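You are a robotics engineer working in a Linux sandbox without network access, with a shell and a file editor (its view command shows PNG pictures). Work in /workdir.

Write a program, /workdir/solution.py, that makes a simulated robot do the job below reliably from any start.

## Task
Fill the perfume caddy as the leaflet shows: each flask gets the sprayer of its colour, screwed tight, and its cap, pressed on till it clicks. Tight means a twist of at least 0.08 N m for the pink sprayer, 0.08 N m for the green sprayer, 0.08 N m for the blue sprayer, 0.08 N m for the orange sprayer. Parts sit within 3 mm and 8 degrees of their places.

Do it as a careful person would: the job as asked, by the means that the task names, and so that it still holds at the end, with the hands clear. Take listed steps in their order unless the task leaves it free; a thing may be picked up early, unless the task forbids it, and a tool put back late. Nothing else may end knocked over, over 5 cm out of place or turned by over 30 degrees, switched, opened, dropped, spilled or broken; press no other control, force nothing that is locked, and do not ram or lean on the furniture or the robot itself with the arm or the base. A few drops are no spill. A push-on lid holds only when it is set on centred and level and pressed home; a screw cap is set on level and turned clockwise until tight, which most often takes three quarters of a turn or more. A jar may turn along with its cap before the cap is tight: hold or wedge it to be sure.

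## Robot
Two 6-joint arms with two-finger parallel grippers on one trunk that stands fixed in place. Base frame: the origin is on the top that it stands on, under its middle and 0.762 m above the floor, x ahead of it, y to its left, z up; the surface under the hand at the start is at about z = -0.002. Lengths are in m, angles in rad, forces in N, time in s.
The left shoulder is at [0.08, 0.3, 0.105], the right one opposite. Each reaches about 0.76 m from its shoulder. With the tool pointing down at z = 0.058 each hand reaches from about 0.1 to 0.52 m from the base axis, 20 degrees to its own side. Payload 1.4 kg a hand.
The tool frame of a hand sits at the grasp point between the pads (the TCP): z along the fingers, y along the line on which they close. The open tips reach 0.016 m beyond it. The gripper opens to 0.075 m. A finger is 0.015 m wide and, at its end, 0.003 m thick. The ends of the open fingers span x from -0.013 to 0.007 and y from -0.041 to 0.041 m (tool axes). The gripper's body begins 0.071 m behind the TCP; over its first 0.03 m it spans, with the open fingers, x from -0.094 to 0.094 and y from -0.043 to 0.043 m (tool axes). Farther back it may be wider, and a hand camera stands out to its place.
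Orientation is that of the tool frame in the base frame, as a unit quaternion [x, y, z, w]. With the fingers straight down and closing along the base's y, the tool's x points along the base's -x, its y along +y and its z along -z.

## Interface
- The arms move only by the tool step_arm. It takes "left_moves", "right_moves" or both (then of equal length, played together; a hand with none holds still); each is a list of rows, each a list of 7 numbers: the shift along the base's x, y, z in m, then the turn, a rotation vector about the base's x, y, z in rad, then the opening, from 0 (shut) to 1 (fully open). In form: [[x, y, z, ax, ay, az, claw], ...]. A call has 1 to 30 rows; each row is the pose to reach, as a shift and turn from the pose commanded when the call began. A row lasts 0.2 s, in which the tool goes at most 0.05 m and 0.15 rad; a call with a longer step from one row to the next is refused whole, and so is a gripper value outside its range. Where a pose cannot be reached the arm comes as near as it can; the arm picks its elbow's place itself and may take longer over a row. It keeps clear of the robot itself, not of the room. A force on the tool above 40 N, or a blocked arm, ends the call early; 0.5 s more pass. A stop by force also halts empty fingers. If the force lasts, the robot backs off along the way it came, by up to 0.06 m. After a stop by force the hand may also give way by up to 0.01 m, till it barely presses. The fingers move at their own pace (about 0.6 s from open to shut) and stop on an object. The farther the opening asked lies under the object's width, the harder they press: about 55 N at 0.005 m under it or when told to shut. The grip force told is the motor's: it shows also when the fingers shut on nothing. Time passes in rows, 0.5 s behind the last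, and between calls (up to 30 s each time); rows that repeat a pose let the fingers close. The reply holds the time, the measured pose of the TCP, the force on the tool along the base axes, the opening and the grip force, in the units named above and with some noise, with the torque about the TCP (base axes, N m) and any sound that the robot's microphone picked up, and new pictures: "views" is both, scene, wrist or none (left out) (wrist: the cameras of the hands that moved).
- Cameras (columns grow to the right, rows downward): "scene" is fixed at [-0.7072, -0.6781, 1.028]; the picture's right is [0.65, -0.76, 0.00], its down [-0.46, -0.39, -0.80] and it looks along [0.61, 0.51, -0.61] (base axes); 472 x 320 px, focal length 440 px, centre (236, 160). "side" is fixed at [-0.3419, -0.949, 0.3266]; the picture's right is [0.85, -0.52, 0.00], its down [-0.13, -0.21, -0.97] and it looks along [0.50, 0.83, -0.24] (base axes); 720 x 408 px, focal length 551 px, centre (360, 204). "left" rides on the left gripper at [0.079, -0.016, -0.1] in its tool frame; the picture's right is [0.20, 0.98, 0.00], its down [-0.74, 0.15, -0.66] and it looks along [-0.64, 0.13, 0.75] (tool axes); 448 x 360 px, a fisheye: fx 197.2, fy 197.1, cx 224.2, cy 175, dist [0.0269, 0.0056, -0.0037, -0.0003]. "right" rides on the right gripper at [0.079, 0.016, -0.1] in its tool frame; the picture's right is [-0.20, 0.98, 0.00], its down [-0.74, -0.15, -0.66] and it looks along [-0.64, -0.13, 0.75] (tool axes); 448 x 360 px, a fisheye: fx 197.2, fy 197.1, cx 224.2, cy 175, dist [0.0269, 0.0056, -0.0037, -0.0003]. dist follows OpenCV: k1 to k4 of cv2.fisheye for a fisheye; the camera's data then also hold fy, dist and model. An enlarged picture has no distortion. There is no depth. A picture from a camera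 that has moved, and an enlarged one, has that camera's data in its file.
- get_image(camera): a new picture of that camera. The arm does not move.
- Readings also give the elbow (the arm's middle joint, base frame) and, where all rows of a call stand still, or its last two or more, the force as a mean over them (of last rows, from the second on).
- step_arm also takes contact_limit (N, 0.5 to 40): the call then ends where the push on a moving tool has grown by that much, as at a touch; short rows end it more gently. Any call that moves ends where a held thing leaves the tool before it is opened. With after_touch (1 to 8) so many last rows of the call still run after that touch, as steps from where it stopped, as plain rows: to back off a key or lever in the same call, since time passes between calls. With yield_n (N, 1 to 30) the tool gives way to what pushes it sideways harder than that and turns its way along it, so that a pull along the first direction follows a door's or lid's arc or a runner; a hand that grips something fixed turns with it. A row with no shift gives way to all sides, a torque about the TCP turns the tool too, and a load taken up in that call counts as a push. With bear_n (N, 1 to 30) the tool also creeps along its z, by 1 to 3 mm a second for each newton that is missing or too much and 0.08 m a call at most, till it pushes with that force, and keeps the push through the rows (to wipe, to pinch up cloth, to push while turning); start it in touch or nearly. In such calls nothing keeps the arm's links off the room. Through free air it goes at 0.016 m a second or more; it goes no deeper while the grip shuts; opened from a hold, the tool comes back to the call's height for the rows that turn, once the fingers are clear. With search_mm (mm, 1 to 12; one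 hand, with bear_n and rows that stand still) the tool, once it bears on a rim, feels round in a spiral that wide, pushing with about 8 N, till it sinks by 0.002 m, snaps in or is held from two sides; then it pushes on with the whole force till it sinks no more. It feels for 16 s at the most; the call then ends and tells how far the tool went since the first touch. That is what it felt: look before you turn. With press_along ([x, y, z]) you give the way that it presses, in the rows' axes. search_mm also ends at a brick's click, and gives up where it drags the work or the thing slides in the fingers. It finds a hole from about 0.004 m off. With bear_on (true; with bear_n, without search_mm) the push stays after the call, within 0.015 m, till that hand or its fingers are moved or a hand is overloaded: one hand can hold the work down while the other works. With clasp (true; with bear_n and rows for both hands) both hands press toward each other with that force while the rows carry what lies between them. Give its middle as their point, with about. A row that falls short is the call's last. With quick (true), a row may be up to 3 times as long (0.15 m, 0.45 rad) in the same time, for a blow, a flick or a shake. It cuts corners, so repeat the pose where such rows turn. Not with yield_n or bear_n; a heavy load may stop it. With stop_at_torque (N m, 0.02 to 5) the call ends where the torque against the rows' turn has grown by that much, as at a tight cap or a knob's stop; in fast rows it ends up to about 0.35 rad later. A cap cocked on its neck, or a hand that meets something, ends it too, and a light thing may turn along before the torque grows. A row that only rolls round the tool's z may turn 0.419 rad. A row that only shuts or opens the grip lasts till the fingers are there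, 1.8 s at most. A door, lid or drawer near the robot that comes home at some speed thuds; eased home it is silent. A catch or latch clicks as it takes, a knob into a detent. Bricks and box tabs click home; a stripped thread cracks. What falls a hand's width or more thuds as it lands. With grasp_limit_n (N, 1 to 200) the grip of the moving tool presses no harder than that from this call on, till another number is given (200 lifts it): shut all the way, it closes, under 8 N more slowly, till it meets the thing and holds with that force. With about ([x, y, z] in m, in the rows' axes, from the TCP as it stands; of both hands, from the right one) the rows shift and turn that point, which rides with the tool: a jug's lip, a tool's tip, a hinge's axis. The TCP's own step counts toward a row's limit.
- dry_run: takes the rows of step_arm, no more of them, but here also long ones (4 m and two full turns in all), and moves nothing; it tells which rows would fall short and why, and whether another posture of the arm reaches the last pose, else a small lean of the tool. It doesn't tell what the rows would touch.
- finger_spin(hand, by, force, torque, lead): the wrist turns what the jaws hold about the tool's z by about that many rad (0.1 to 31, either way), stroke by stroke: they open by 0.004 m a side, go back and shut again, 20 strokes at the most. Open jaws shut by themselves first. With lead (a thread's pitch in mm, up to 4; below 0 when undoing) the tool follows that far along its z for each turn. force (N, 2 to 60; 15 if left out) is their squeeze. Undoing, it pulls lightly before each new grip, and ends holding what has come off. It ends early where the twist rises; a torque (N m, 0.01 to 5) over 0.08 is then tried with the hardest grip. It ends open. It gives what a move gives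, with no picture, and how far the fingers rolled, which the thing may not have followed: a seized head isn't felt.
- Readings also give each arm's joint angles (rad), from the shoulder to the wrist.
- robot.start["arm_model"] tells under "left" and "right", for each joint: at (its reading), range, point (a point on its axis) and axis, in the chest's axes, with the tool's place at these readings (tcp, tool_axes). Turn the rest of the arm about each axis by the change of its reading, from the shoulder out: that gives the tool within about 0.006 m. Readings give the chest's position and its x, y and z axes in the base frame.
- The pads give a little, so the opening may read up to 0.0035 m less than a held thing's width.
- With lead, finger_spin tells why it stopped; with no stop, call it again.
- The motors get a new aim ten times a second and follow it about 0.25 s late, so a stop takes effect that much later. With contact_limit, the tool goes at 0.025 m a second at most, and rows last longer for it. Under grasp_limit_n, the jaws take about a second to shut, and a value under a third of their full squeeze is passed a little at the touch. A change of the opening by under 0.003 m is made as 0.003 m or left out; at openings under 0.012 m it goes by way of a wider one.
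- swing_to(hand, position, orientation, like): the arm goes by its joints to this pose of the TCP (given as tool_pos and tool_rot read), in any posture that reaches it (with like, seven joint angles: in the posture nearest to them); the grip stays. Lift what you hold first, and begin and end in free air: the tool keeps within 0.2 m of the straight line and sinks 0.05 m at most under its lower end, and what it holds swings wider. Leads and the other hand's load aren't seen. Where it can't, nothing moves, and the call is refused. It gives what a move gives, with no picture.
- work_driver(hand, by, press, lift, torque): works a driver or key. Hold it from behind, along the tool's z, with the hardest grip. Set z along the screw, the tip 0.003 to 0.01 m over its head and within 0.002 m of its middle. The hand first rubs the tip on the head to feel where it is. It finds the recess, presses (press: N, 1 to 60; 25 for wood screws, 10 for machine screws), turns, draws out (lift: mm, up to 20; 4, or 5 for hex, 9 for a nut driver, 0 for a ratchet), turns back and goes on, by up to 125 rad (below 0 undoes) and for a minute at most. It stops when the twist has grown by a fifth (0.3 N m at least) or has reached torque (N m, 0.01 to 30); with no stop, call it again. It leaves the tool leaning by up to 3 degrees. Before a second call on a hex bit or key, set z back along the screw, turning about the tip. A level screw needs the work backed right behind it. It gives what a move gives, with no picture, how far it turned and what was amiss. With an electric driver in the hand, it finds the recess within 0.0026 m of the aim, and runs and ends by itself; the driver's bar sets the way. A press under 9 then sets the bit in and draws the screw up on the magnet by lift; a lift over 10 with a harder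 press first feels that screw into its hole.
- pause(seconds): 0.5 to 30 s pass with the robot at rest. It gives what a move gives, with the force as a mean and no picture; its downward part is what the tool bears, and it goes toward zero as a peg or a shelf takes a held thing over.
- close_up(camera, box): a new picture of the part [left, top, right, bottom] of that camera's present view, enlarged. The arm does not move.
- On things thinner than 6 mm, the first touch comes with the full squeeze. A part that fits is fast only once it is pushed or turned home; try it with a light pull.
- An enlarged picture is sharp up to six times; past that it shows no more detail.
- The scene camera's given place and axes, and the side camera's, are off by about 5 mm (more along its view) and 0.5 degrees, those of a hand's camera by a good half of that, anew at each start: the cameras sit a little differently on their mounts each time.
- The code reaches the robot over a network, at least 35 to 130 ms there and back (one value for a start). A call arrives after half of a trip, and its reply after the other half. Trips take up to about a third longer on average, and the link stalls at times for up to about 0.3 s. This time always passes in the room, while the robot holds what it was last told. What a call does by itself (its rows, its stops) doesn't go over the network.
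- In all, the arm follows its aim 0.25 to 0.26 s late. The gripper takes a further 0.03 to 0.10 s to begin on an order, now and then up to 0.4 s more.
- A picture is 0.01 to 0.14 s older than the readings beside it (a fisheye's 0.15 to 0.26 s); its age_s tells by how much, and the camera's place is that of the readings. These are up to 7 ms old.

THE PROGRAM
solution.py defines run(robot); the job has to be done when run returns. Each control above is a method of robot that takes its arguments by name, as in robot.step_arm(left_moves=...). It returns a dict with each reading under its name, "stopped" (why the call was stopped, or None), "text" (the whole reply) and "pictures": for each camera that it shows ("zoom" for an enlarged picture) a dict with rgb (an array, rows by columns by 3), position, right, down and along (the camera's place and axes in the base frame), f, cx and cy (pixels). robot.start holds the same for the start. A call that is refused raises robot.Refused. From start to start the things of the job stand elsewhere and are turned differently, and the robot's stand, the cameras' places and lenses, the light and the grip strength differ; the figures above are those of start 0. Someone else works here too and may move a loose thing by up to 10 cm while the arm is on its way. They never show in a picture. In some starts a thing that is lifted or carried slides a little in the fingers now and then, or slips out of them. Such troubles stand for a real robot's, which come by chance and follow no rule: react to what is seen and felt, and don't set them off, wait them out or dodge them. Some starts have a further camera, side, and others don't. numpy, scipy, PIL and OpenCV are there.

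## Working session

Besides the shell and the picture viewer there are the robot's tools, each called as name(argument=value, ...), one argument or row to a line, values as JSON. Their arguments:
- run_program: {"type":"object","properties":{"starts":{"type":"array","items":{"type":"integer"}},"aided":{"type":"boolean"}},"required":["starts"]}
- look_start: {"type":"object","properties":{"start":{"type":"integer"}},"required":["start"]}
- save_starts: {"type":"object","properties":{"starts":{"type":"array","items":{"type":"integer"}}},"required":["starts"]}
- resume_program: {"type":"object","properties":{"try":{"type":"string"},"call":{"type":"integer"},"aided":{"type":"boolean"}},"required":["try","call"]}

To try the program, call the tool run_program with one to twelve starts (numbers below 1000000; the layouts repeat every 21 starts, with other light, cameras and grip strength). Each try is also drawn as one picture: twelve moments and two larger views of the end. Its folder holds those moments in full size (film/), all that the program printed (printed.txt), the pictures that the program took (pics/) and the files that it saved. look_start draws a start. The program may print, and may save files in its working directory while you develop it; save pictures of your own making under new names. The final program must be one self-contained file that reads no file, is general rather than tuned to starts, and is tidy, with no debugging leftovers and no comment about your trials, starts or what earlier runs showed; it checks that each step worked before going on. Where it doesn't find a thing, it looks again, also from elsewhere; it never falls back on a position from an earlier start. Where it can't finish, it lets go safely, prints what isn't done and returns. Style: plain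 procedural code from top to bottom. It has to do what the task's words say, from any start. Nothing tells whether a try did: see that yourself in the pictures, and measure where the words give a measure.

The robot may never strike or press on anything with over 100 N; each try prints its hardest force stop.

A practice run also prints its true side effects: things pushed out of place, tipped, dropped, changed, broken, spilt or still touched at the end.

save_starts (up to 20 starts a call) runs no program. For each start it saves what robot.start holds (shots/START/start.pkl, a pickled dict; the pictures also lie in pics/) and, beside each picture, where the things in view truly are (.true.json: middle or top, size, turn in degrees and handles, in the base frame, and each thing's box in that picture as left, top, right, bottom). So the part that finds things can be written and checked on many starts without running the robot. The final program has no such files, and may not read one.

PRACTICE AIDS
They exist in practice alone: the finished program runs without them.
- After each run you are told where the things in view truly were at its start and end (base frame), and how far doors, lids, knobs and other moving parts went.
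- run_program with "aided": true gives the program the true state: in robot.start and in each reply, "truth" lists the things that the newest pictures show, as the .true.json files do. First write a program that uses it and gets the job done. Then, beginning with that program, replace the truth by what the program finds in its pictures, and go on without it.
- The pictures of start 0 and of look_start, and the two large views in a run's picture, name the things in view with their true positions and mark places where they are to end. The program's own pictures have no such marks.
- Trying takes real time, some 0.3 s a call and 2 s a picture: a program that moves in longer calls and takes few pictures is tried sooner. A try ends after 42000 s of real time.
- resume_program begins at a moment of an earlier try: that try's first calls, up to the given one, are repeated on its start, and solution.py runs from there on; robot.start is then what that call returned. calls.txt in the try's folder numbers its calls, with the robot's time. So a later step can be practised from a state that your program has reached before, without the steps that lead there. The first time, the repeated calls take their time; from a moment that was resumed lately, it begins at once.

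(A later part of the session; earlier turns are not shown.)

```bash
cd /workdir && cat src/01_base.py src/02_arm.py src/03_camera.py
```

```text
"""Fills the perfume caddy as its leaflet shows.

The arms first survey the table and calibrate themselves on their own pictures. Then the
flasks, the sprayers, the caps, the funnel and the dropper are set in, in the leaflet's
order. Poses are 4x4 matrices in the base frame; lengths are in m and angles in rad.
"""
from types import SimpleNamespace as Record

import cv2
import numpy as np
from scipy import ndimage
from scipy.linalg import block_diag
from scipy.spatial import ConvexHull, cKDTree
from scipy.spatial.transform import Rotation

MM = 0.001
DEG = np.pi / 180
X, Y, Z = np.eye(3)


# ---------------------------------------------------------------- geometry

def rot(vector):
    """Rotation matrices of rotation vectors."""
    vector = np.asarray(vector, float)
    return Rotation.from_rotvec(vector.reshape(-1, 3)).as_matrix().reshape(vector.shape + (3,))


def turn(axis, angle):
    return rot(np.multiply.outer(angle, axis))


def rotvec(matrix):
    return Rotation.from_matrix(matrix).as_rotvec()


def frame(position=(0, 0, 0), rotation=np.eye(3)):
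    position = np.asarray(position, float)
    pose = np.zeros(np.broadcast_shapes(position.shape[:-1], rotation.shape[:-2]) + (4, 4))
    pose[..., :3, :3], pose[..., :3, 3], pose[..., 3, 3] = rotation, position, 1
    return pose


def invert(pose):
    back = np.swapaxes(pose[..., :3, :3], -1, -2)
    return frame(-(back @ pose[..., :3, 3:])[..., 0], back)


def to_world(pose, points):
    return np.asarray(points, float) @ pose[:3, :3].T + pose[:3, 3]


def to_local(pose, points):
    return (np.asarray(points, float) - pose[:3, 3]) @ pose[:3, :3]


def shifted(pose, shift):
    return frame(pose[..., :3, 3] + shift, pose[..., :3, :3])


def nudged(pose, step):
    """The pose shifted by step[:3] and turned about its own origin by step[3:]."""
    return frame(pose[..., :3, 3] + step[..., :3], rot(step[..., 3:]) @ pose[..., :3, :3])


def difference(pose, reference):
    """The step that nudges the reference to the pose."""
    spin = rotvec(pose[..., :3, :3] @ np.swapaxes(reference[..., :3, :3], -1, -2))
    return np.concatenate([pose[..., :3, 3] - reference[..., :3, 3], spin], -1)


def norm(vectors):
    return np.sqrt(dot(vectors, vectors))


def unit(vectors):
    return vectors / (norm(vectors)[..., None] + 1e-12)


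def dot(a, b):
    return np.einsum("...i,...i->...", a, b)


def heading(vector):
    return np.arctan2(vector[..., 1], vector[..., 0])


def wrap(angle, period=2 * np.pi):
    return (angle + period / 2) % period - period / 2


def ramp(value, low, high):
    return np.clip((value - low) / (high - low), 0, 1)


def grid(*axes):
    return np.stack(np.meshgrid(*axes, indexing="ij"), -1)



# ---------------------------------------------------------------- arms

DOWN = np.diag([-1.0, 1.0, -1.0])
SHOULDER_OUT, UPPER_ARM, FOREARM, FOREARM_RISE, WRIST_LINK = 0.02, 0.264, 0.245, 0.06, 0.074
WRIST_TO_TCP = np.array([0.044, 0.0, 0.1663])
FULL_OPENING = 0.075
JOINT_LOW = np.array([-2.5, -1.536, 0.035, -1.536, -1.536, -2.059])
JOINT_HIGH = np.array([2.5, 2.059, 3.054, 1.536, 1.536, 2.059])
JOINT_LAG = np.array([0.22, 0.5, 0.3, 0.22, 0.2, 0.25]) * DEG
JOINT_PLAY = np.array([0.15, 0.03, 0.02, 0.04, 0.06, 0.06]) * DEG
JOINT_SLACK = np.array([0.09, 0.06, 0.06, 0.08, 0.09, 0.09]) * DEG

# A calibration holds joint offsets, the camera's and the base's misplacement, and joint flexes.
OFFSETS, MOUNT, BASE, FLEXES = slice(0, 6), slice(6, 12), slice(12, 18), slice(18, 22)
CALIBRATION_UNITS = np.repeat([DEG, DEG, MM, DEG, MM, DEG, 0.001], [3, 3, 3, 3, 3, 3, 4])
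CALIBRATION_MEAN = CALIBRATION_UNITS * [0, 0.3, -0.4, 0.7, 0, 0, 0, 0, 0, 0, 0, 0,
                                        2, 0, -3, 0, -0.9, 0, 7, 9, 63, 73]
CALIBRATION_SPREAD = CALIBRATION_UNITS * [0.7, 0.6, 0.7, 3, 2, 3.5, 2.2, 2.2, 2.6, 0.25, 0.25, 0.25,
                                          12, 4, 3, 0.3, 0.4, 0.01, 3, 6, 20, 20]


def tool_pose(position, look=0.0, lean=0.0):
    """Fingers down and the camera facing the heading `look`; a positive lean raises it."""
    return frame(position, turn(Z, look) @ turn(Y, lean) @ DOWN)


def arm_points(q):
    """Shoulder, elbow, forearm end, wrist centre and wrist link axes, seen from the arm's base."""
    plane = turn(Z, q[..., 0])
    shoulder = plane @ (SHOULDER_OUT * X)
    elbow = shoulder + plane @ turn(Y, q[..., 1]) @ (UPPER_ARM * Z)
    end = elbow + plane @ turn(Y, q[..., 1] + q[..., 2]) @ np.array([-FOREARM_RISE, 0, FOREARM])
    link = plane @ turn(Y, q[..., 1:4].sum(-1) - np.pi)
    return shoulder, elbow, end, end - link @ (WRIST_LINK * Z), link


def forward(base, q):
    *_, wrist, link = arm_points(q)
    rotation = link @ turn(X, -q[..., 4]) @ turn(Z, -q[..., 5]) @ DOWN
    return base @ frame(wrist + rotation @ WRIST_TO_TCP, rotation)


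def inverse(base, pose):
    """Joint angles for tool poses; a pose out of reach gives an elbow beyond its range."""
    pose = invert(base) @ pose
    wrist = pose[..., :3, 3] - pose[..., :3, :3] @ WRIST_TO_TCP
    yaw = heading(wrist)
    m = turn(Z, -yaw) @ pose[..., :3, :3] @ DOWN
    pitch = np.arctan2(m[..., 0, 2], m[..., 2, 2])
    swing = np.arcsin(np.clip(m[..., 1, 2], -1, 1))
    roll = -np.arctan2(m[..., 1, 0], m[..., 1, 1])
    out = norm(wrist[..., :2]) - SHOULDER_OUT + WRIST_LINK * np.sin(pitch)
    up = wrist[..., 2] + WRIST_LINK * np.cos(pitch)
    length = np.hypot(FOREARM, FOREARM_RISE)
    cosine = (out ** 2 + up ** 2 - UPPER_ARM ** 2 - length ** 2) / (2 * UPPER_ARM * length)
    bend = np.arccos(np.clip(cosine, -1, 1))
    lift = np.arctan2(out, up) - np.arctan2(length * np.sin(bend), UPPER_ARM + length * cosine)
    elbow = np.where(cosine > 0.995, -1.0, bend + np.arctan2(FOREARM_RISE, FOREARM))
    return np.stack([yaw, lift, elbow, pitch + np.pi - lift - elbow, swing, roll], -1)


def joint_error(q, calibration):
    """True minus read joint angles: fixed offsets, and flex under the arm's weight."""
    shoulder, elbow, end, wrist, link = arm_points(q)
    hand = (forward(np.eye(4), q) @ np.array([-0.03, 0, -0.09, 1]))[..., :3]
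    arms = [hand + 0.6 * end + 1.2 * elbow - 2.8 * shoulder, hand + 0.8 * end - 1.8 * elbow, hand - end, hand - wrist]
    axes = [link[..., 1]] * 3 + [-link[..., 0]]
    moments = np.stack([dot(axis, np.cross(Z, lever)) for axis, lever in zip(axes, arms)], -1)
    error = np.zeros(q.shape) + calibration[OFFSETS]
    error[..., 1:5] += calibration[FLEXES] * moments
    error[..., 3:5] += 0.06 * DEG * np.tanh(moments[..., 2:] / 0.005)
    return error


def set_calibration(arm, calibration):
    arm.calibration = calibration
    arm.base = nudged(arm.given_base, calibration[BASE])
    arm.mount = nudged(arm.given_mount, calibration[MOUNT])


def as_read(arm, q):
    return q - arm.slack - joint_error(q - arm.calibration[OFFSETS], arm.calibration)


def joint_room(arm, q):
    """How far true joint angles are from the nearest end of their ranges."""
    q = q - arm.calibration[OFFSETS]
    return np.minimum(q - JOINT_LOW, JOINT_HIGH - q).min(-1)


def joints(arm):
    return arm.driven + arm.slack + joint_error(arm.driven, arm.calibration)


def tool(arm):
    return forward(arm.base, joints(arm))


def read_pose(reply, name):
    return frame(reply[name + "_tool_pos"], Rotation.from_quat(reply[name + "_tool_rot"]).as_matrix())


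def make_arm(robot, name):
    start = robot.start
    points, lens = start["arm_model"][name]["point"], start["pictures"][name]
    base = frame(np.round(np.add(start["chest position"], [*points[0][:2], points[1][2]]), 3))
    side, pose = np.sign(base[1, 3]), read_pose(start, name)
    camera_axes = rot(rotvec(np.transpose([lens["right"], lens["down"], lens["along"]])))
    arm = Record(robot=robot, name=name, side=side, lens=lens, given_base=base,
                 given_mount=frame([0.079, -side * 0.016, -0.1], pose[:3, :3].T @ camera_axes),
                 belief=CALIBRATION_MEAN, doubt=np.diag(CALIBRATION_SPREAD ** 2), command=pose,
                 driven=inverse(base, pose), lag=np.zeros(6), slack=np.zeros(6), opening=FULL_OPENING, held=None)
    set_calibration(arm, CALIBRATION_MEAN)
    take_readings(arm, start)
    return arm


def take_readings(arm, reply):
    arm.reading = read_pose(reply, arm.name)
    arm.q = inverse(arm.given_base, arm.reading)
    arm.driven = np.clip(arm.driven, arm.q - JOINT_PLAY, arm.q + JOINT_PLAY)
    arm.width = reply[arm.name + "_width"]
    arm.force = np.array(reply[arm.name + "_force"])
    arm.torque = np.array(reply[arm.name + "_wrist_torque"])
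    arm.text = reply["text"]


def send(arm, poses, opening=None, **options):
    """Commands poses (as the arm reads them), one a row. Returns why it stopped, or None."""
    arm.opening = arm.opening if opening is None else float(np.clip(opening, 0, FULL_OPENING))
    heard = ""
    for first in range(0, len(poses), 20):
        batch = np.array(poses[first:first + 20])
        rows = np.c_[difference(batch, arm.command), np.full(len(batch), arm.opening / FULL_OPENING)]
        reply = arm.robot.step_arm(**{arm.name + "_moves": rows.tolist()}, **options)
        if not reply["stopped"]:
            slack = JOINT_PLAY + 2 * JOINT_LAG
            for q in inverse(arm.given_base, batch):
                arm.driven = np.clip(arm.driven, q - slack, q + slack)
        take_readings(arm, reply)
        heard = arm.text = heard + arm.text
        stopped = reply["stopped"] or ("out of reach" if "out of reach" in heard else None)
        arm.command = arm.reading if stopped else batch[-1]
        if stopped:
            arm.lag = np.zeros(6)
            return stopped
    return None


def follow(arm, path, pace=1.0, **options):
    """Moves through true joint angles, leading each joint by what its friction holds back."""
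    knots = np.vstack([inverse(arm.given_base, arm.command) - arm.lag, as_read(arm, np.atleast_2d(path))])
    fine = np.vstack([np.linspace(a, b, 12) for a, b in zip(knots, knots[1:])])
    poses = forward(arm.given_base, fine)
    steps = difference(poses[1:], poses[:-1])
    cost = np.max([norm(steps[:, :3]) / 0.036, norm(steps[:, 3:]) / 0.115,
                   np.abs(np.diff(fine, axis=0)).max(1) / 0.16], 0) / pace
    clock = np.r_[0, np.cumsum(cost + 1e-9)]
    ticks = clock[-1] - np.r_[np.arange(0.9, clock[-1], 1.0)[::-1], min(0.3, clock[-1] / 2), 0]
    rows, last = [], knots[0]
    for tick in ticks:
        q = np.array([np.interp(tick, clock, joint) for joint in fine.T])
        arm.lag = np.clip(arm.lag + 1.5 * (q - last), -JOINT_LAG - JOINT_PLAY, JOINT_LAG + JOINT_PLAY)
        rows.append(np.clip(q + arm.lag, JOINT_LOW + 0.004, JOINT_HIGH - 0.004))
        last = q
    return send(arm, forward(arm.given_base, np.array(rows)), **options)


def line(start, end, step=0.01):
    """Poses on the straight way from start to end, without the start."""
    change = difference(end, start)
    count = int(max(norm(change[:3]), 0.1 * norm(change[3:])) / step) + 1
    return nudged(start, np.outer(np.arange(1, count + 1) / count, change))

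# ---------------------------------------------------------------- pictures

def lens_gain(lens, angle):
    return np.polyval([*lens["dist"][::-1], 1], angle ** 2)


def to_pixels(lens, points):
    """Array coordinates (column, row) of points in the camera's axes."""
    if lens.get("model") == "fisheye":
        radius = norm(points[..., :2]) + 1e-12
        angle = np.minimum(np.arctan2(radius, points[..., 2]), 1.5)
        scale = angle * lens_gain(lens, angle) / radius
    else:
        scale = 1 / np.maximum(points[..., 2], 1e-3)
    focal = np.array([lens["f"], lens.get("fy", lens["f"])])
    return points[..., :2] * scale[..., None] * focal + [lens["cx"] - 0.5, lens["cy"] - 0.5]


def to_rays(lens, pixels):
    flat = (pixels - np.array([lens["cx"] - 0.5, lens["cy"] - 0.5])) / [lens["f"], lens.get("fy", lens["f"])]
    if lens.get("model") == "fisheye":
        radius = angle = norm(flat) + 1e-12
        for _ in range(5):
            angle = radius / lens_gain(lens, angle)
        flat = flat * (np.tan(np.minimum(angle, 1.5)) / radius)[..., None]
    return unit(np.concatenate([flat, np.ones_like(flat[..., :1])], -1))


def project(view, points):
    return to_pixels(view.lens, to_local(view.pose, points))


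def look_up(image, pixels):
    flat = pixels.reshape(-1, 2).astype(np.float32)
    sheet = np.pad(flat, ((0, 512 - len(flat) % 512), (0, 0))).reshape(-1, 512, 2)
    values = cv2.remap(image, sheet, None, cv2.INTER_LINEAR, borderMode=cv2.BORDER_REPLICATE)
    return values.reshape((-1,) + image.shape[2:])[:len(flat)].reshape(pixels.shape[:-1] + image.shape[2:])


def in_picture(view, points):
    local = to_local(view.pose, points)
    return (look_up(view.clear, to_pixels(view.lens, local)) > 0) & (local[..., 2] > 0.01)


def cover(view, clouds, margin=0.012):
    """The pixels that convex clouds of points cover, with a margin given as an angle."""
    image = np.ones(view.rgb.shape[:2], np.uint8)
    for points in clouds:
        points = points[to_local(view.pose, points)[:, 2] > 0.01]
        if len(points):
            cv2.fillConvexPoly(image, cv2.convexHull(np.clip(project(view, points), -3e4, 3e4).astype(np.int32)), 0)
    return cv2.distanceTransform(image, cv2.DIST_L2, 3) <= margin * view.lens["f"]


def make_view(arm, picture):
    """A picture with its camera's pose and a mask of the pixels that show the room."""
    view = Record(arm=arm, lens=picture, rgb=np.ascontiguousarray(picture["rgb"]), pose=tool(arm) @ arm.mount)
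    clear = ~cover(view, edge_clouds(hand_bodies(tool(arm), arm.width)))
    if picture.get("model") == "fisheye":
        rows, columns = np.indices(clear.shape)
        clear &= np.hypot(rows - picture["cy"], columns - picture["cx"]) < 1.12 * picture["f"]
    view.clear = np.pad(clear[3:-3, 3:-3], 3).astype(np.uint8)
    return view


def wide_view(arm):
    return make_view(arm, arm.robot.get_image(camera=arm.name)["pictures"][arm.name])


def zoom_view(arm, box):
    reply = arm.robot.close_up(camera=arm.name, box=[int(edge) for edge in box])
    return make_view(arm, reply["pictures"]["zoom"])


def view_of(arm, points, border=5):
    """An enlarged picture that holds the points, or None if they are out of sight."""
    height, width = arm.lens["rgb"].shape[:2]
    pixels = to_pixels(arm.lens, to_local(tool(arm) @ arm.mount, points))
    middle, half = (pixels.max(0) + pixels.min(0)) / 2, np.maximum(np.ptp(pixels, axis=0) / 2 + border, 24)
    low, high = np.maximum(middle - half, 0), np.minimum(middle + half, [width, height])
    return zoom_view(arm, [*low, *high]) if (high - low).min() > 16 else None
```

```bash
cd /workdir && cat src/04_shapes.py src/05_edges.py src/06_calibration.py
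```

```text
# ---------------------------------------------------------------- shapes (given in mm)

COLOURS = ("pink", "green", "blue", "orange")
PAINTS = (None, *COLOURS, "gold", "white", "black", "steel", "ground")


def box(x, y, z):
    return grid(x, y, z).reshape(-1, 3).astype(float)


def lathe(*profile, at=(0, 0), sides=24):
    """Corners of the body of revolution with the given (radius, height) pairs."""
    angles = np.arange(sides) * 2 * np.pi / sides
    return np.array([(at[0] + r * np.cos(a), at[1] + r * np.sin(a), z) for r, z in profile for a in angles])


def solid(corners, paint=None, opaque=True, spacing=3.0):
    """A convex piece. Its edge samples hold a point, a direction and both faces' normals."""
    corners = np.asarray(corners, float) * MM
    hull = ConvexHull(corners)
    samples = [np.zeros((0, 4, 3))]
    for (face, corner), other in np.ndenumerate(hull.neighbors):
        first, second = hull.equations[[face, other], :3]
        if spacing and other > face and first @ second < 0.9999:
            a, b = corners[np.delete(hull.simplices[face], corner)]
            count = max(1, round(norm(b - a) / (spacing * MM)))
            if norm(b - a) > 0.3 * MM:
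                samples.append([(a + (b - a) * (k + 0.5) / count, unit(b - a), first, second) for k in range(count)])
    middle = (corners.min(0) + corners.max(0)) / 2
    planes, bevels = np.unique(hull.equations.round(7) + 0.0, axis=0), unit(np.delete(box(*[(-1, 0, 1)] * 3), 13, 0))
    return Record(corners=corners, planes=planes, bounds=np.r_[planes, np.c_[bevels, -(corners @ bevels.T).max(0)]],
                  paint=paint, opaque=opaque, samples=np.vstack(samples), middle=middle, radius=norm(corners - middle).max())


def marking(corners, facing=1, spacing=3.0):
    """A flat outline on a top or bottom face, such as the mouth of a hole."""
    piece = solid(np.vstack([corners, corners - 0.02 * Z]), None, False, spacing)
    piece.samples = piece.samples[piece.samples[:, 2:, 2].max(1) > 0.9]
    piece.samples[:, 2:] = unit(facing * Z + 0.35 * np.cross(piece.samples[:, 1:2], [Z, -Z]))
    return piece


def make_body(name, solids, pose=np.eye(4), **more):
    counts = [len(piece.samples) for piece in solids]
    corners = np.vstack([piece.corners for piece in solids])
    return Record(name=name, solids=solids, pose=pose, corners=corners, radius=norm(corners).max(),
                  samples=np.vstack([piece.samples for piece in solids]),
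                  opaque=np.repeat([piece.opaque for piece in solids], counts),
                  paints=np.repeat([PAINTS.index(piece.paint) for piece in solids], counts), **more)


def placed(body, pose):
    return Record(**{**vars(body), "pose": pose})


def edge_clouds(bodies):
    return [to_world(body.pose, np.vstack([piece.corners, piece.samples[:, 0]]))
            for body in bodies for piece in body.solids]


def flask_solids(colour):
    label = box((14.1, 14.2), (-11, 11), (-0.55, 13.45))
    return [solid(box((-14, 14), (-14, 14), (-34, 24.5)), opaque=False, spacing=0),
            solid(lathe((7.3, 24.5), (7.3, 34)), opaque=False, spacing=0),
            solid(box((-11.6, 11.6), (-11.6, 11.6), (-26.5, 17.7)), colour),
            *[solid(label @ turn(Z, k * np.pi / 2), "white") for k in range(4)]]


def sprayer_solids(colour):
    return [solid(lathe((10.9, -8), (10.9, 8)), colour),
            solid(lathe((6.5, 8), (6.5, 21), (5.5, 22), sides=16), "steel"),
            solid(lathe((1.6, -54), (1.6, -8), sides=14), "white")]


def cap_solids(colour):
    return [solid(lathe((12.55, -13.6), (12.55, 12.6), (11.3, 14)), colour),
            *[marking(lathe(rim), facing=-1) for rim in ((8.1, -13.6), (6.6, -12.3))]]


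def funnel_solids(_):
    return [solid(lathe((16, -18), (16, -8.6), (3, 5.3), sides=36), "steel"),
            solid(lathe((3.05, 5.3), (3.05, 18), sides=14))]


def dropper_solids(_):
    return [solid(lathe((8.5, -5.3), (8.5, 5.6)), "gold"),
            solid(lathe((5.7, 5.6), (6.6, 10), (6.6, 22), (5.8, 25), (4.2, 26.7), (1, 27.5), sides=16), "black"),
            solid(lathe((3.6, -26.5), (3.6, -5.3), sides=14))]


def make_part(kind, colour=None):
    solids = dict(flask=flask_solids, sprayer=sprayer_solids, cap=cap_solids, funnel=funnel_solids,
                  dropper=dropper_solids)[kind](colour)
    return make_body(f"{colour} {kind}" if colour else kind, solids, None, kind=kind, colour=colour,
                     core=next(piece for piece in solids if piece.paint))


POCKETS = dict(zip(COLOURS, (-117.0, -57.0, 3.0, 63.0)))
BOSS, HOLE = (120.0, -19.9), (120.0, 25.5)
CADDY_HALF, BOARD_HALF, BOARD_MIDDLE = (147.15, 42.7), (410, 125), (-92.5, 20)
BOARD_TOP, TABLE_TOP = -28, -34
STANDS = [(-382, 105, 22), (-307, 105, 22), (-112, 105, 22), (-37, 105, 22), (113, 105, -4)]


def caddy_solids():
    return [solid(box(*np.outer(CADDY_HALF, (-1, 1)), (BOARD_TOP + 1, -0.7)), spacing=8),
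            solid(lathe((13, 0), (13, 5), (11, 7), at=BOSS)),
            *[marking(lathe(rim, at=HOLE, sides=16)) for rim in ((5.7, 0), (4.15, -1.5))],
            *[marking(box((x - half, x + half), (-half, half), (z,)), spacing=5)
              for x in POCKETS.values() for half, z in ((16.2, 0), (14.7, -1.5))]]


def board_solids():
    corners = [lathe((12, TABLE_TOP), (12, BOARD_TOP), at=BOARD_MIDDLE + np.subtract(BOARD_HALF, 12) * (x, y), sides=12)
               for x in (-1, 1) for y in (-1, 1)]
    return [solid(np.vstack(corners), spacing=16),
            *[solid(box((x - 14, x + 14), (y - 14, y + 14), (BOARD_TOP, top)), spacing=8) for x, y, top in STANDS],
            *[marking(lathe((3, top - 1), at=(x, y), sides=12)) for x, y, top in STANDS[:4]]]


def ground_under(world, points):
    """Height of the table, the board or the caddy under the points."""
    on_board = (np.abs(to_local(world.board.pose, points)[..., :2] / MM - BOARD_MIDDLE) < BOARD_HALF).all(-1)
    on_caddy = (np.abs(to_local(world.caddy.pose, points)[..., :2] / MM) < CADDY_HALF).all(-1)
    return world.board.pose[2, 3] + MM * np.select([on_caddy, on_board], [0, BOARD_TOP], TABLE_TOP)


def chest_solids():
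    """The chest of drawers behind the board, with its handles and the leaflet on its easel."""
    handles = [np.vstack([box((-x, x), (y, 0), (z - 5, z + 5)) for x, y in ((54, -1), (40, -21), (18, -34))])
               for z in (12, 81)]
    leaflet = box((-210, 210), (0, 3), (-10, 292)) @ turn(X, 30 * DEG) + (0, -19, 140)
    return [*[solid(box((-165.5, 165.5), (0, 12), z), spacing=12) for z in ((-22, 43), (49, 113))],
            solid(box((-170, 170), (6, 220), (TABLE_TOP, 127)), spacing=0),
            solid(leaflet, spacing=12),
            solid(np.vstack([leaflet, box((-210, 210), (160,), (127,))]), opaque=False, spacing=0),
            *[solid(corners, opaque=False, spacing=0) for corners in handles]]


def finger_piece(*sections):
    """Corners of a finger's stretch from (z, x of its slanted edge, thickness) sections."""
    return np.vstack([box((back, 7), (0, thickness), (z,)) for z, back, thickness in sections])


FINGER_SECTIONS = [(16, -4, 3), (-15, -33, 8), (-35, -57, 16), (-48, -95, 23), (-68, -95, 23)]
FINGERS = [make_body("finger", [solid(finger_piece(*pair) * [1, side, 1])
                                for pair in zip(FINGER_SECTIONS, FINGER_SECTIONS[1:])]) for side in (-1, 1)]
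PALM = make_body("palm", [solid(box((-90, 9), (-45, 45), (-86, -66))),
                          solid(lathe((30, -190), (30, -86), at=(-44, 0), sides=12)),
                          solid(box((-91, -70), (-20, 20), (-113, -86)))])


def hand_bodies(pose, width):
    return [placed(PALM, pose)] + [placed(finger, pose @ frame(side * width / 2 * Y))
                                   for finger, side in zip(FINGERS, (-1, 1))]


def hidden(points, eye, bodies, margin=-0.25 * MM):
    """Which points have a body, grown by the margin, between them and the eye."""
    covered = np.zeros(len(points), bool)
    if not len(points):
        return covered
    middle = points.mean(0)
    spread = norm(points - middle).max() + margin
    for body in bodies:
        if norm(np.cross(body.pose[:3, 3] - middle, unit(eye - middle))) > body.radius + spread:
            continue
        start, origin = to_local(body.pose, points), to_local(body.pose, eye)
        way = origin - start
        for piece in body.solids:
            if not piece.opaque:
                continue
            share = np.clip(dot(piece.middle - start, way) / dot(way, way), 0, 1)
            near = ~covered & (norm(start + share[:, None] * way - piece.middle) < piece.radius + margin)
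            if near.any():
                height = start[near] @ piece.planes[:, :3].T + piece.planes[:, 3] - margin
                rate = way[near] @ piece.planes[:, :3].T + 1e-12
                enter = np.where(rate < 0, -height / rate, 0).max(1)
                covered[near] = np.where(rate > 0, -height / rate, 1).min(1) > np.maximum(enter, 0)
    return covered


def distance(body, points):
    """At least how far the points are outside the body; negative inside."""
    local = to_local(body.pose, points)
    return np.min([(local @ piece.bounds[:, :3].T + piece.bounds[:, 3]).max(-1) for piece in body.solids], 0)


# ---------------------------------------------------------------- matching shapes to pictures

def outline(view, body, others=()):
    """The body's edge samples that the view shows, with their directions across the edges."""
    eye = view.pose[:3, 3]
    points, along, first, second = np.moveaxis(body.samples @ body.pose[:3, :3].T, 1, 0)
    points = points + body.pose[:3, 3]
    sight = unit(eye - points)
    facing = (dot(first, sight) > 0).astype(int) + (dot(second, sight) > 0)
    shown = ((facing == 1) | (facing == 2) & (dot(first, second) < 0.85)) & (np.abs(dot(along, sight)) < 0.95)
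    shown &= in_picture(view, points)
    shown[shown] = ~hidden((points + 2 * MM * sight * ~body.opaque[:, None])[shown], eye, [body, *others])
    across = unit(np.cross(along, sight))
    across *= np.sign(dot(across, first + second))[:, None]
    return Record(points=points[shown], along=along[shown], across=across[shown], index=np.flatnonzero(shown),
                  paints=np.where(facing == 1, body.paints, 0)[shown],
                  grain=(norm(eye - points) / view.lens["f"])[shown])


STEPS = np.linspace(-1, 1, 49)


def edge_profiles(view, edges, reach):
    """How much the picture looks like the edge, at STEPS of the reach across each sample."""
    middle = project(view, edges.points)
    across = project(view, edges.points + edges.across * reach) - middle
    along = project(view, edges.points + edges.along * 0.5 * MM) - middle
    pixels = middle[:, None] + across[:, None] * STEPS[:, None]
    rgb = np.mean([look_up(view.rgb, pixels + k * along[:, None]) for k in (-1, 0, 1)], 0, dtype=np.float32)
    step = reach * (STEPS[1] - STEPS[0])
    blur = max(1.0, 0.7 * np.median(edges.grain) / step)
    slope = norm(ndimage.gaussian_filter1d(np.log(rgb + 15), blur, axis=1, order=1, mode="nearest")) * 2.5 * blur
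    before, after = np.roll(slope, 1, 1), np.roll(slope, -1, 1)
    peak = (slope > before) & (slope >= after) & (np.abs(STEPS) < 0.99)
    edges.offsets = reach * STEPS + peak * step * (after - before) / (4 * slope - 2 * (after + before) + 1e-9)
    edges.strength = peak * slope ** 2 / (slope ** 2 + 0.12 ** 2 + (0.3 * slope.max(1, keepdims=True)) ** 2)
    if edges.paints.any():
        paint = (look_up(paint_map(view), pixels.round()) >> edges.paints[:, None] & 1).astype(np.float32)
        paint, gap = ndimage.gaussian_filter1d(paint, 0.5 * MM / step, axis=1), round(1.3 * MM / step)
        inside, outside = [paint.take(np.arange(len(STEPS)) + shift, 1, mode="clip") for shift in (-gap, gap)]
        fits = inside * (1 - outside * (edges.paints < PAINTS.index("white"))[:, None])
        edges.strength *= np.where(edges.paints[:, None], 0.2 + 0.8 * fits, 0.8)
    return edges


def gather_edges(views, body, reach, others=()):
    found = []
    for number, view in enumerate(views):
        edges = outline(view, body, others)
        if len(edges.points) > 5:
            edges.view = np.full(len(edges.points), number)
            found.append(vars(edge_profiles(view, edges, reach)))
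    return Record(**{key: np.concatenate([each[key] for each in found]) for key in found[0]}) if found else None


def nearest_edges(edges, expected, tolerance):
    """Offset and weight of the best picture edge near where each sample is expected."""
    tolerance = np.hypot(tolerance, 0.7 * edges.grain)
    merit = edges.strength * np.exp(-0.5 * ((edges.offsets - expected[:, None]) / tolerance[:, None]) ** 2)
    best = np.arange(len(merit)), merit.argmax(1)
    return edges.offsets[best], merit[best]


def edge_noise(edges):
    return 4 * np.hypot(0.15 * MM, 0.4 * edges.grain)


def levers(edges, origin):
    return np.c_[edges.across, np.cross(edges.points - origin, edges.across)]


def refine(body, views, spread, reaches=(4 * MM, 2 * MM), others=()):
    """Moves the body onto the edges in the views, about as far as the spread allows."""
    prior, support = body.pose, 0.0
    for reach in reaches:
        edges = gather_edges(views, body, reach, others)
        if edges is None:
            return 0.0
        slopes, step = levers(edges, body.pose[:3, 3]), np.zeros(6)
        for tolerance in np.geomspace(0.5, 0.12, 10) * reach:
            offsets, merit = nearest_edges(edges, slopes @ step, tolerance)
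            weighted = slopes.T * merit / edge_noise(edges) ** 2
            step = np.linalg.solve(weighted @ slopes + np.diag(spread ** -2.0),
                                   weighted @ offsets - difference(body.pose, prior) / spread ** 2)
        body.pose, support = nudged(body.pose, step), merit.mean()
    return support


# ---------------------------------------------------------------- calibration

def make_stop(arm, views):
    """Pictures taken from one posture."""
    return Record(arm=arm, q=arm.driven, slack=np.zeros(6), views=views)


def camera_pose(stop, calibration):
    q = stop.q + stop.slack + joint_error(stop.q, calibration)
    return forward(nudged(stop.arm.given_base, calibration[BASE]), q) @ nudged(stop.arm.given_mount, calibration[MOUNT])


def place_cameras(stops):
    for stop in stops:
        stop.pose = camera_pose(stop, stop.arm.calibration)
        for view in stop.views:
            view.pose = stop.pose


def linearise(stops):
    """How the cameras move with the arms' calibrations and the stops' joint slacks."""
    place_cameras(stops)
    arms, size = list({stop.arm.name: stop.arm for stop in stops}.values()), len(CALIBRATION_MEAN)
    shared, own = [], []
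    for stop in stops:
        moved = np.array([camera_pose(stop, stop.arm.calibration + step) for step in 1e-6 * np.eye(size)])
        slopes = difference(moved, stop.pose).T / 1e-6
        shared.append([slopes * (arm is stop.arm) for arm in arms])
        own.append(slopes[:, OFFSETS])
    doubt = block_diag(*[arm.doubt for arm in arms], *[np.diag(JOINT_SLACK ** 2)] * len(stops))
    return Record(arms=arms, stops=stops, slopes=np.c_[np.block(shared), block_diag(*own)], prior=np.linalg.inv(doubt))


def adjust(chain, weight, pull):
    """One least-squares step, given the normal equations for the cameras' poses."""
    away = np.concatenate([arm.calibration - arm.belief for arm in chain.arms] + [stop.slack for stop in chain.stops])
    chain.doubt = np.linalg.inv(chain.slopes.T @ weight @ chain.slopes + chain.prior)
    away += chain.doubt @ (chain.slopes.T @ pull - chain.prior @ away)
    shared, own = np.split(away, [-6 * len(chain.stops)])
    for arm, change in zip(chain.arms, np.split(shared, len(chain.arms))):
        set_calibration(arm, arm.belief + change)
    for stop, slack in zip(chain.stops, own.reshape(-1, 6)):
        stop.slack = slack
    place_cameras(chain.stops)


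def adopt(chain):
    for arm, own in zip(chain.arms, np.arange(2 * len(CALIBRATION_MEAN)).reshape(2, -1)):
        arm.belief, arm.doubt = arm.calibration, chain.doubt[np.ix_(own, own)]


def features(view):
    """Distinctive spots, as rows of a ray, its uncertainty and a descriptor."""
    sift = cv2.SIFT_create(550, contrastThreshold=0.02, enable_precise_upscale=True)
    spots, looks = sift.detectAndCompute(cv2.cvtColor(view.rgb, cv2.COLOR_RGB2GRAY), None)
    if not len(spots):
        return np.zeros((0, 132), np.float32)
    rays, size = to_rays(view.lens, np.array([spot.pt for spot in spots])), np.array([spot.size for spot in spots])
    usable = in_picture(view, to_world(view.pose, rays)) & (size < 0.05 * view.lens["f"])
    rows = np.c_[rays, (0.15 + 0.06 * size) / view.lens["f"], np.sqrt(looks / looks.sum(1, keepdims=True))]
    return rows[usable].astype(np.float32)


def match_stops(stops):
    """Pairs of rays from different stops that seem to show the same spot."""
    spots = [np.vstack([features(view) for view in stop.views]) for stop in stops]
    first, pairs = np.cumsum([0] + [len(rows) for rows in spots]), []
    for i, j in zip(*np.triu_indices(len(stops), 1)):
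        if len(spots[i]) and len(spots[j]):
            likeness = spots[i][:, 4:] @ spots[j][:, 4:].T
            own, best = np.arange(len(likeness)), likeness.argmax(1)
            mutual, top = likeness.argmax(0)[best] == own, likeness.max(1)
            likeness[own, best] = 0
            pairs.append(np.c_[first[i] + own, first[j] + best][mutual & (1 - top < 0.62 * (1 - likeness.max(1)))])
    pairs, rows = np.vstack(pairs).T, np.vstack(spots)
    return Record(stop=np.searchsorted(first, pairs, "right") - 1, rays=rows[pairs, :3], noise=np.hypot(*rows[pairs, 3]),
                  repeats=np.bincount(pairs.ravel())[pairs].mean(0))


def meeting_terms(stops, matches, tolerance):
    """Normal equations for camera steps that make matched rays meet."""
    poses = np.array([stop.pose for stop in stops])[matches.stop]
    a, b = (poses[..., :3, :3] @ matches.rays[..., None])[..., 0]
    apart = poses[1, :, :3, 3] - poses[0, :, :3, 3]
    scale = np.hypot(norm(np.cross(a, apart)), norm(np.cross(b, apart)))[:, None] / np.sqrt(2)
    normal = np.cross(a, b) / scale
    miss = dot(normal, apart)
    normal -= unit(apart) * dot(normal, unit(apart))[:, None]
    slopes, row = np.zeros((len(miss), len(stops), 6)), np.arange(len(miss))
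    slopes[row, matches.stop[0]] = np.c_[-normal, np.cross(a, np.cross(b, apart)) / scale]
    slopes[row, matches.stop[1]] = np.c_[normal, np.cross(b, np.cross(apart, a)) / scale]
    slopes, noise = slopes.reshape(len(miss), -1), np.hypot(matches.noise, tolerance)
    weighted = slopes.T / (noise + miss ** 2 / noise / 4) ** 2 / matches.repeats
    return weighted @ slopes, -weighted @ miss


def align_stops(stops, matches):
    for tolerances in np.geomspace(0.06, 0.0003, 18).reshape(2, -1):
        chain = linearise(stops)
        for tolerance in tolerances:
            adjust(chain, *meeting_terms(stops, matches, tolerance))


def align_to_rig(stops, rig, reaches, matches=None, others=()):
    """Adjusts the calibrations till the rig's edges lie on those in the pictures."""
    chain = linearise(stops)
    for reach in reaches:
        seen = [(stop.pose, gather_edges(stop.views, rig, reach, others)) for stop in stops]
        for tolerance in np.geomspace(0.5, 0.12, 6) * reach:
            weights, pulls, merits = np.zeros((len(stops), 6, 6)), np.zeros((len(stops), 6)), [0.0]
            for k, (pose, edges) in enumerate(seen):
                if edges is not None:
                    slopes = -levers(edges, pose[:3, 3])
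                    expected = slopes @ difference(stops[k].pose, pose)
                    offsets, merit = nearest_edges(edges, expected, tolerance)
                    weighted = slopes.T * merit / edge_noise(edges) ** 2
                    weights[k], pulls[k] = weighted @ slopes, weighted @ (offsets - expected)
                    merits.extend(merit)
            weight, pull = meeting_terms(stops, matches, 0) if matches else (0, 0)
            adjust(chain, weight + block_diag(*weights), pull + pulls.ravel())
    chain.support, chain.samples = np.mean(merits), len(merits)
    return chain


def colours_at(views, points):
    """Colours that the views show at the points; NaN where a view doesn't show them."""
    colours = np.full((len(views), len(points), 3), np.nan, np.float32)
    for row, view in zip(colours, views):
        shown = in_picture(view, points)
        row[shown] = look_up(view.rgb, project(view, points[shown]))
    return colours


def find_rig(views):
    """The caddy with its board: a white bar on a dark ground. Returns it and how well it fits."""
    cell = 4 * MM
    places = grid(np.arange(0.05, 0.65, cell), np.arange(-0.6, 0.6, cell), [-0.005 - TABLE_TOP * MM])[:, :, 0]
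    whiteness = np.ma.median(np.ma.masked_invalid(colours_at(views, places.reshape(-1, 3)).min(-1)), 0)
    whiteness = np.log(15 + whiteness.filled(np.ma.median(whiteness))).reshape(places.shape[:2])
    around, yaws, scores = grid(*[np.arange(-45, 46) * cell] * 2, [0])[:, :, 0], np.arange(0, 180, 2) * DEG, []
    for yaw in yaws:
        beyond = (np.abs(around @ turn(Z, yaw))[..., :2] - np.array(CADDY_HALF) * MM).max(-1)
        inside, rim = beyond < 0, (beyond >= 0) & (beyond < 0.02)
        scores.append(cv2.filter2D(whiteness, -1, inside / inside.sum() - rim / rim.sum()))
    best = np.unravel_index(np.argmax(scores), np.shape(scores))
    model = make_body("caddy", caddy_solids() + board_solids())
    rigs = [placed(model, frame(places[best[1:]], turn(Z, yaws[best[0]] + way))) for way in (0, np.pi)]
    fits = [refine(rig, views, np.array([0.01, 0.01, 0.01, 0.01, 0.01, 0.03]), (0.016, 0.008, 0.004)) for rig in rigs]
    rig = rigs[np.argmax(fits)]
    return placed(rig, frame(rig.pose[:3, 3], turn(Z, heading(rig.pose[:3, 0])))), max(fits)
```

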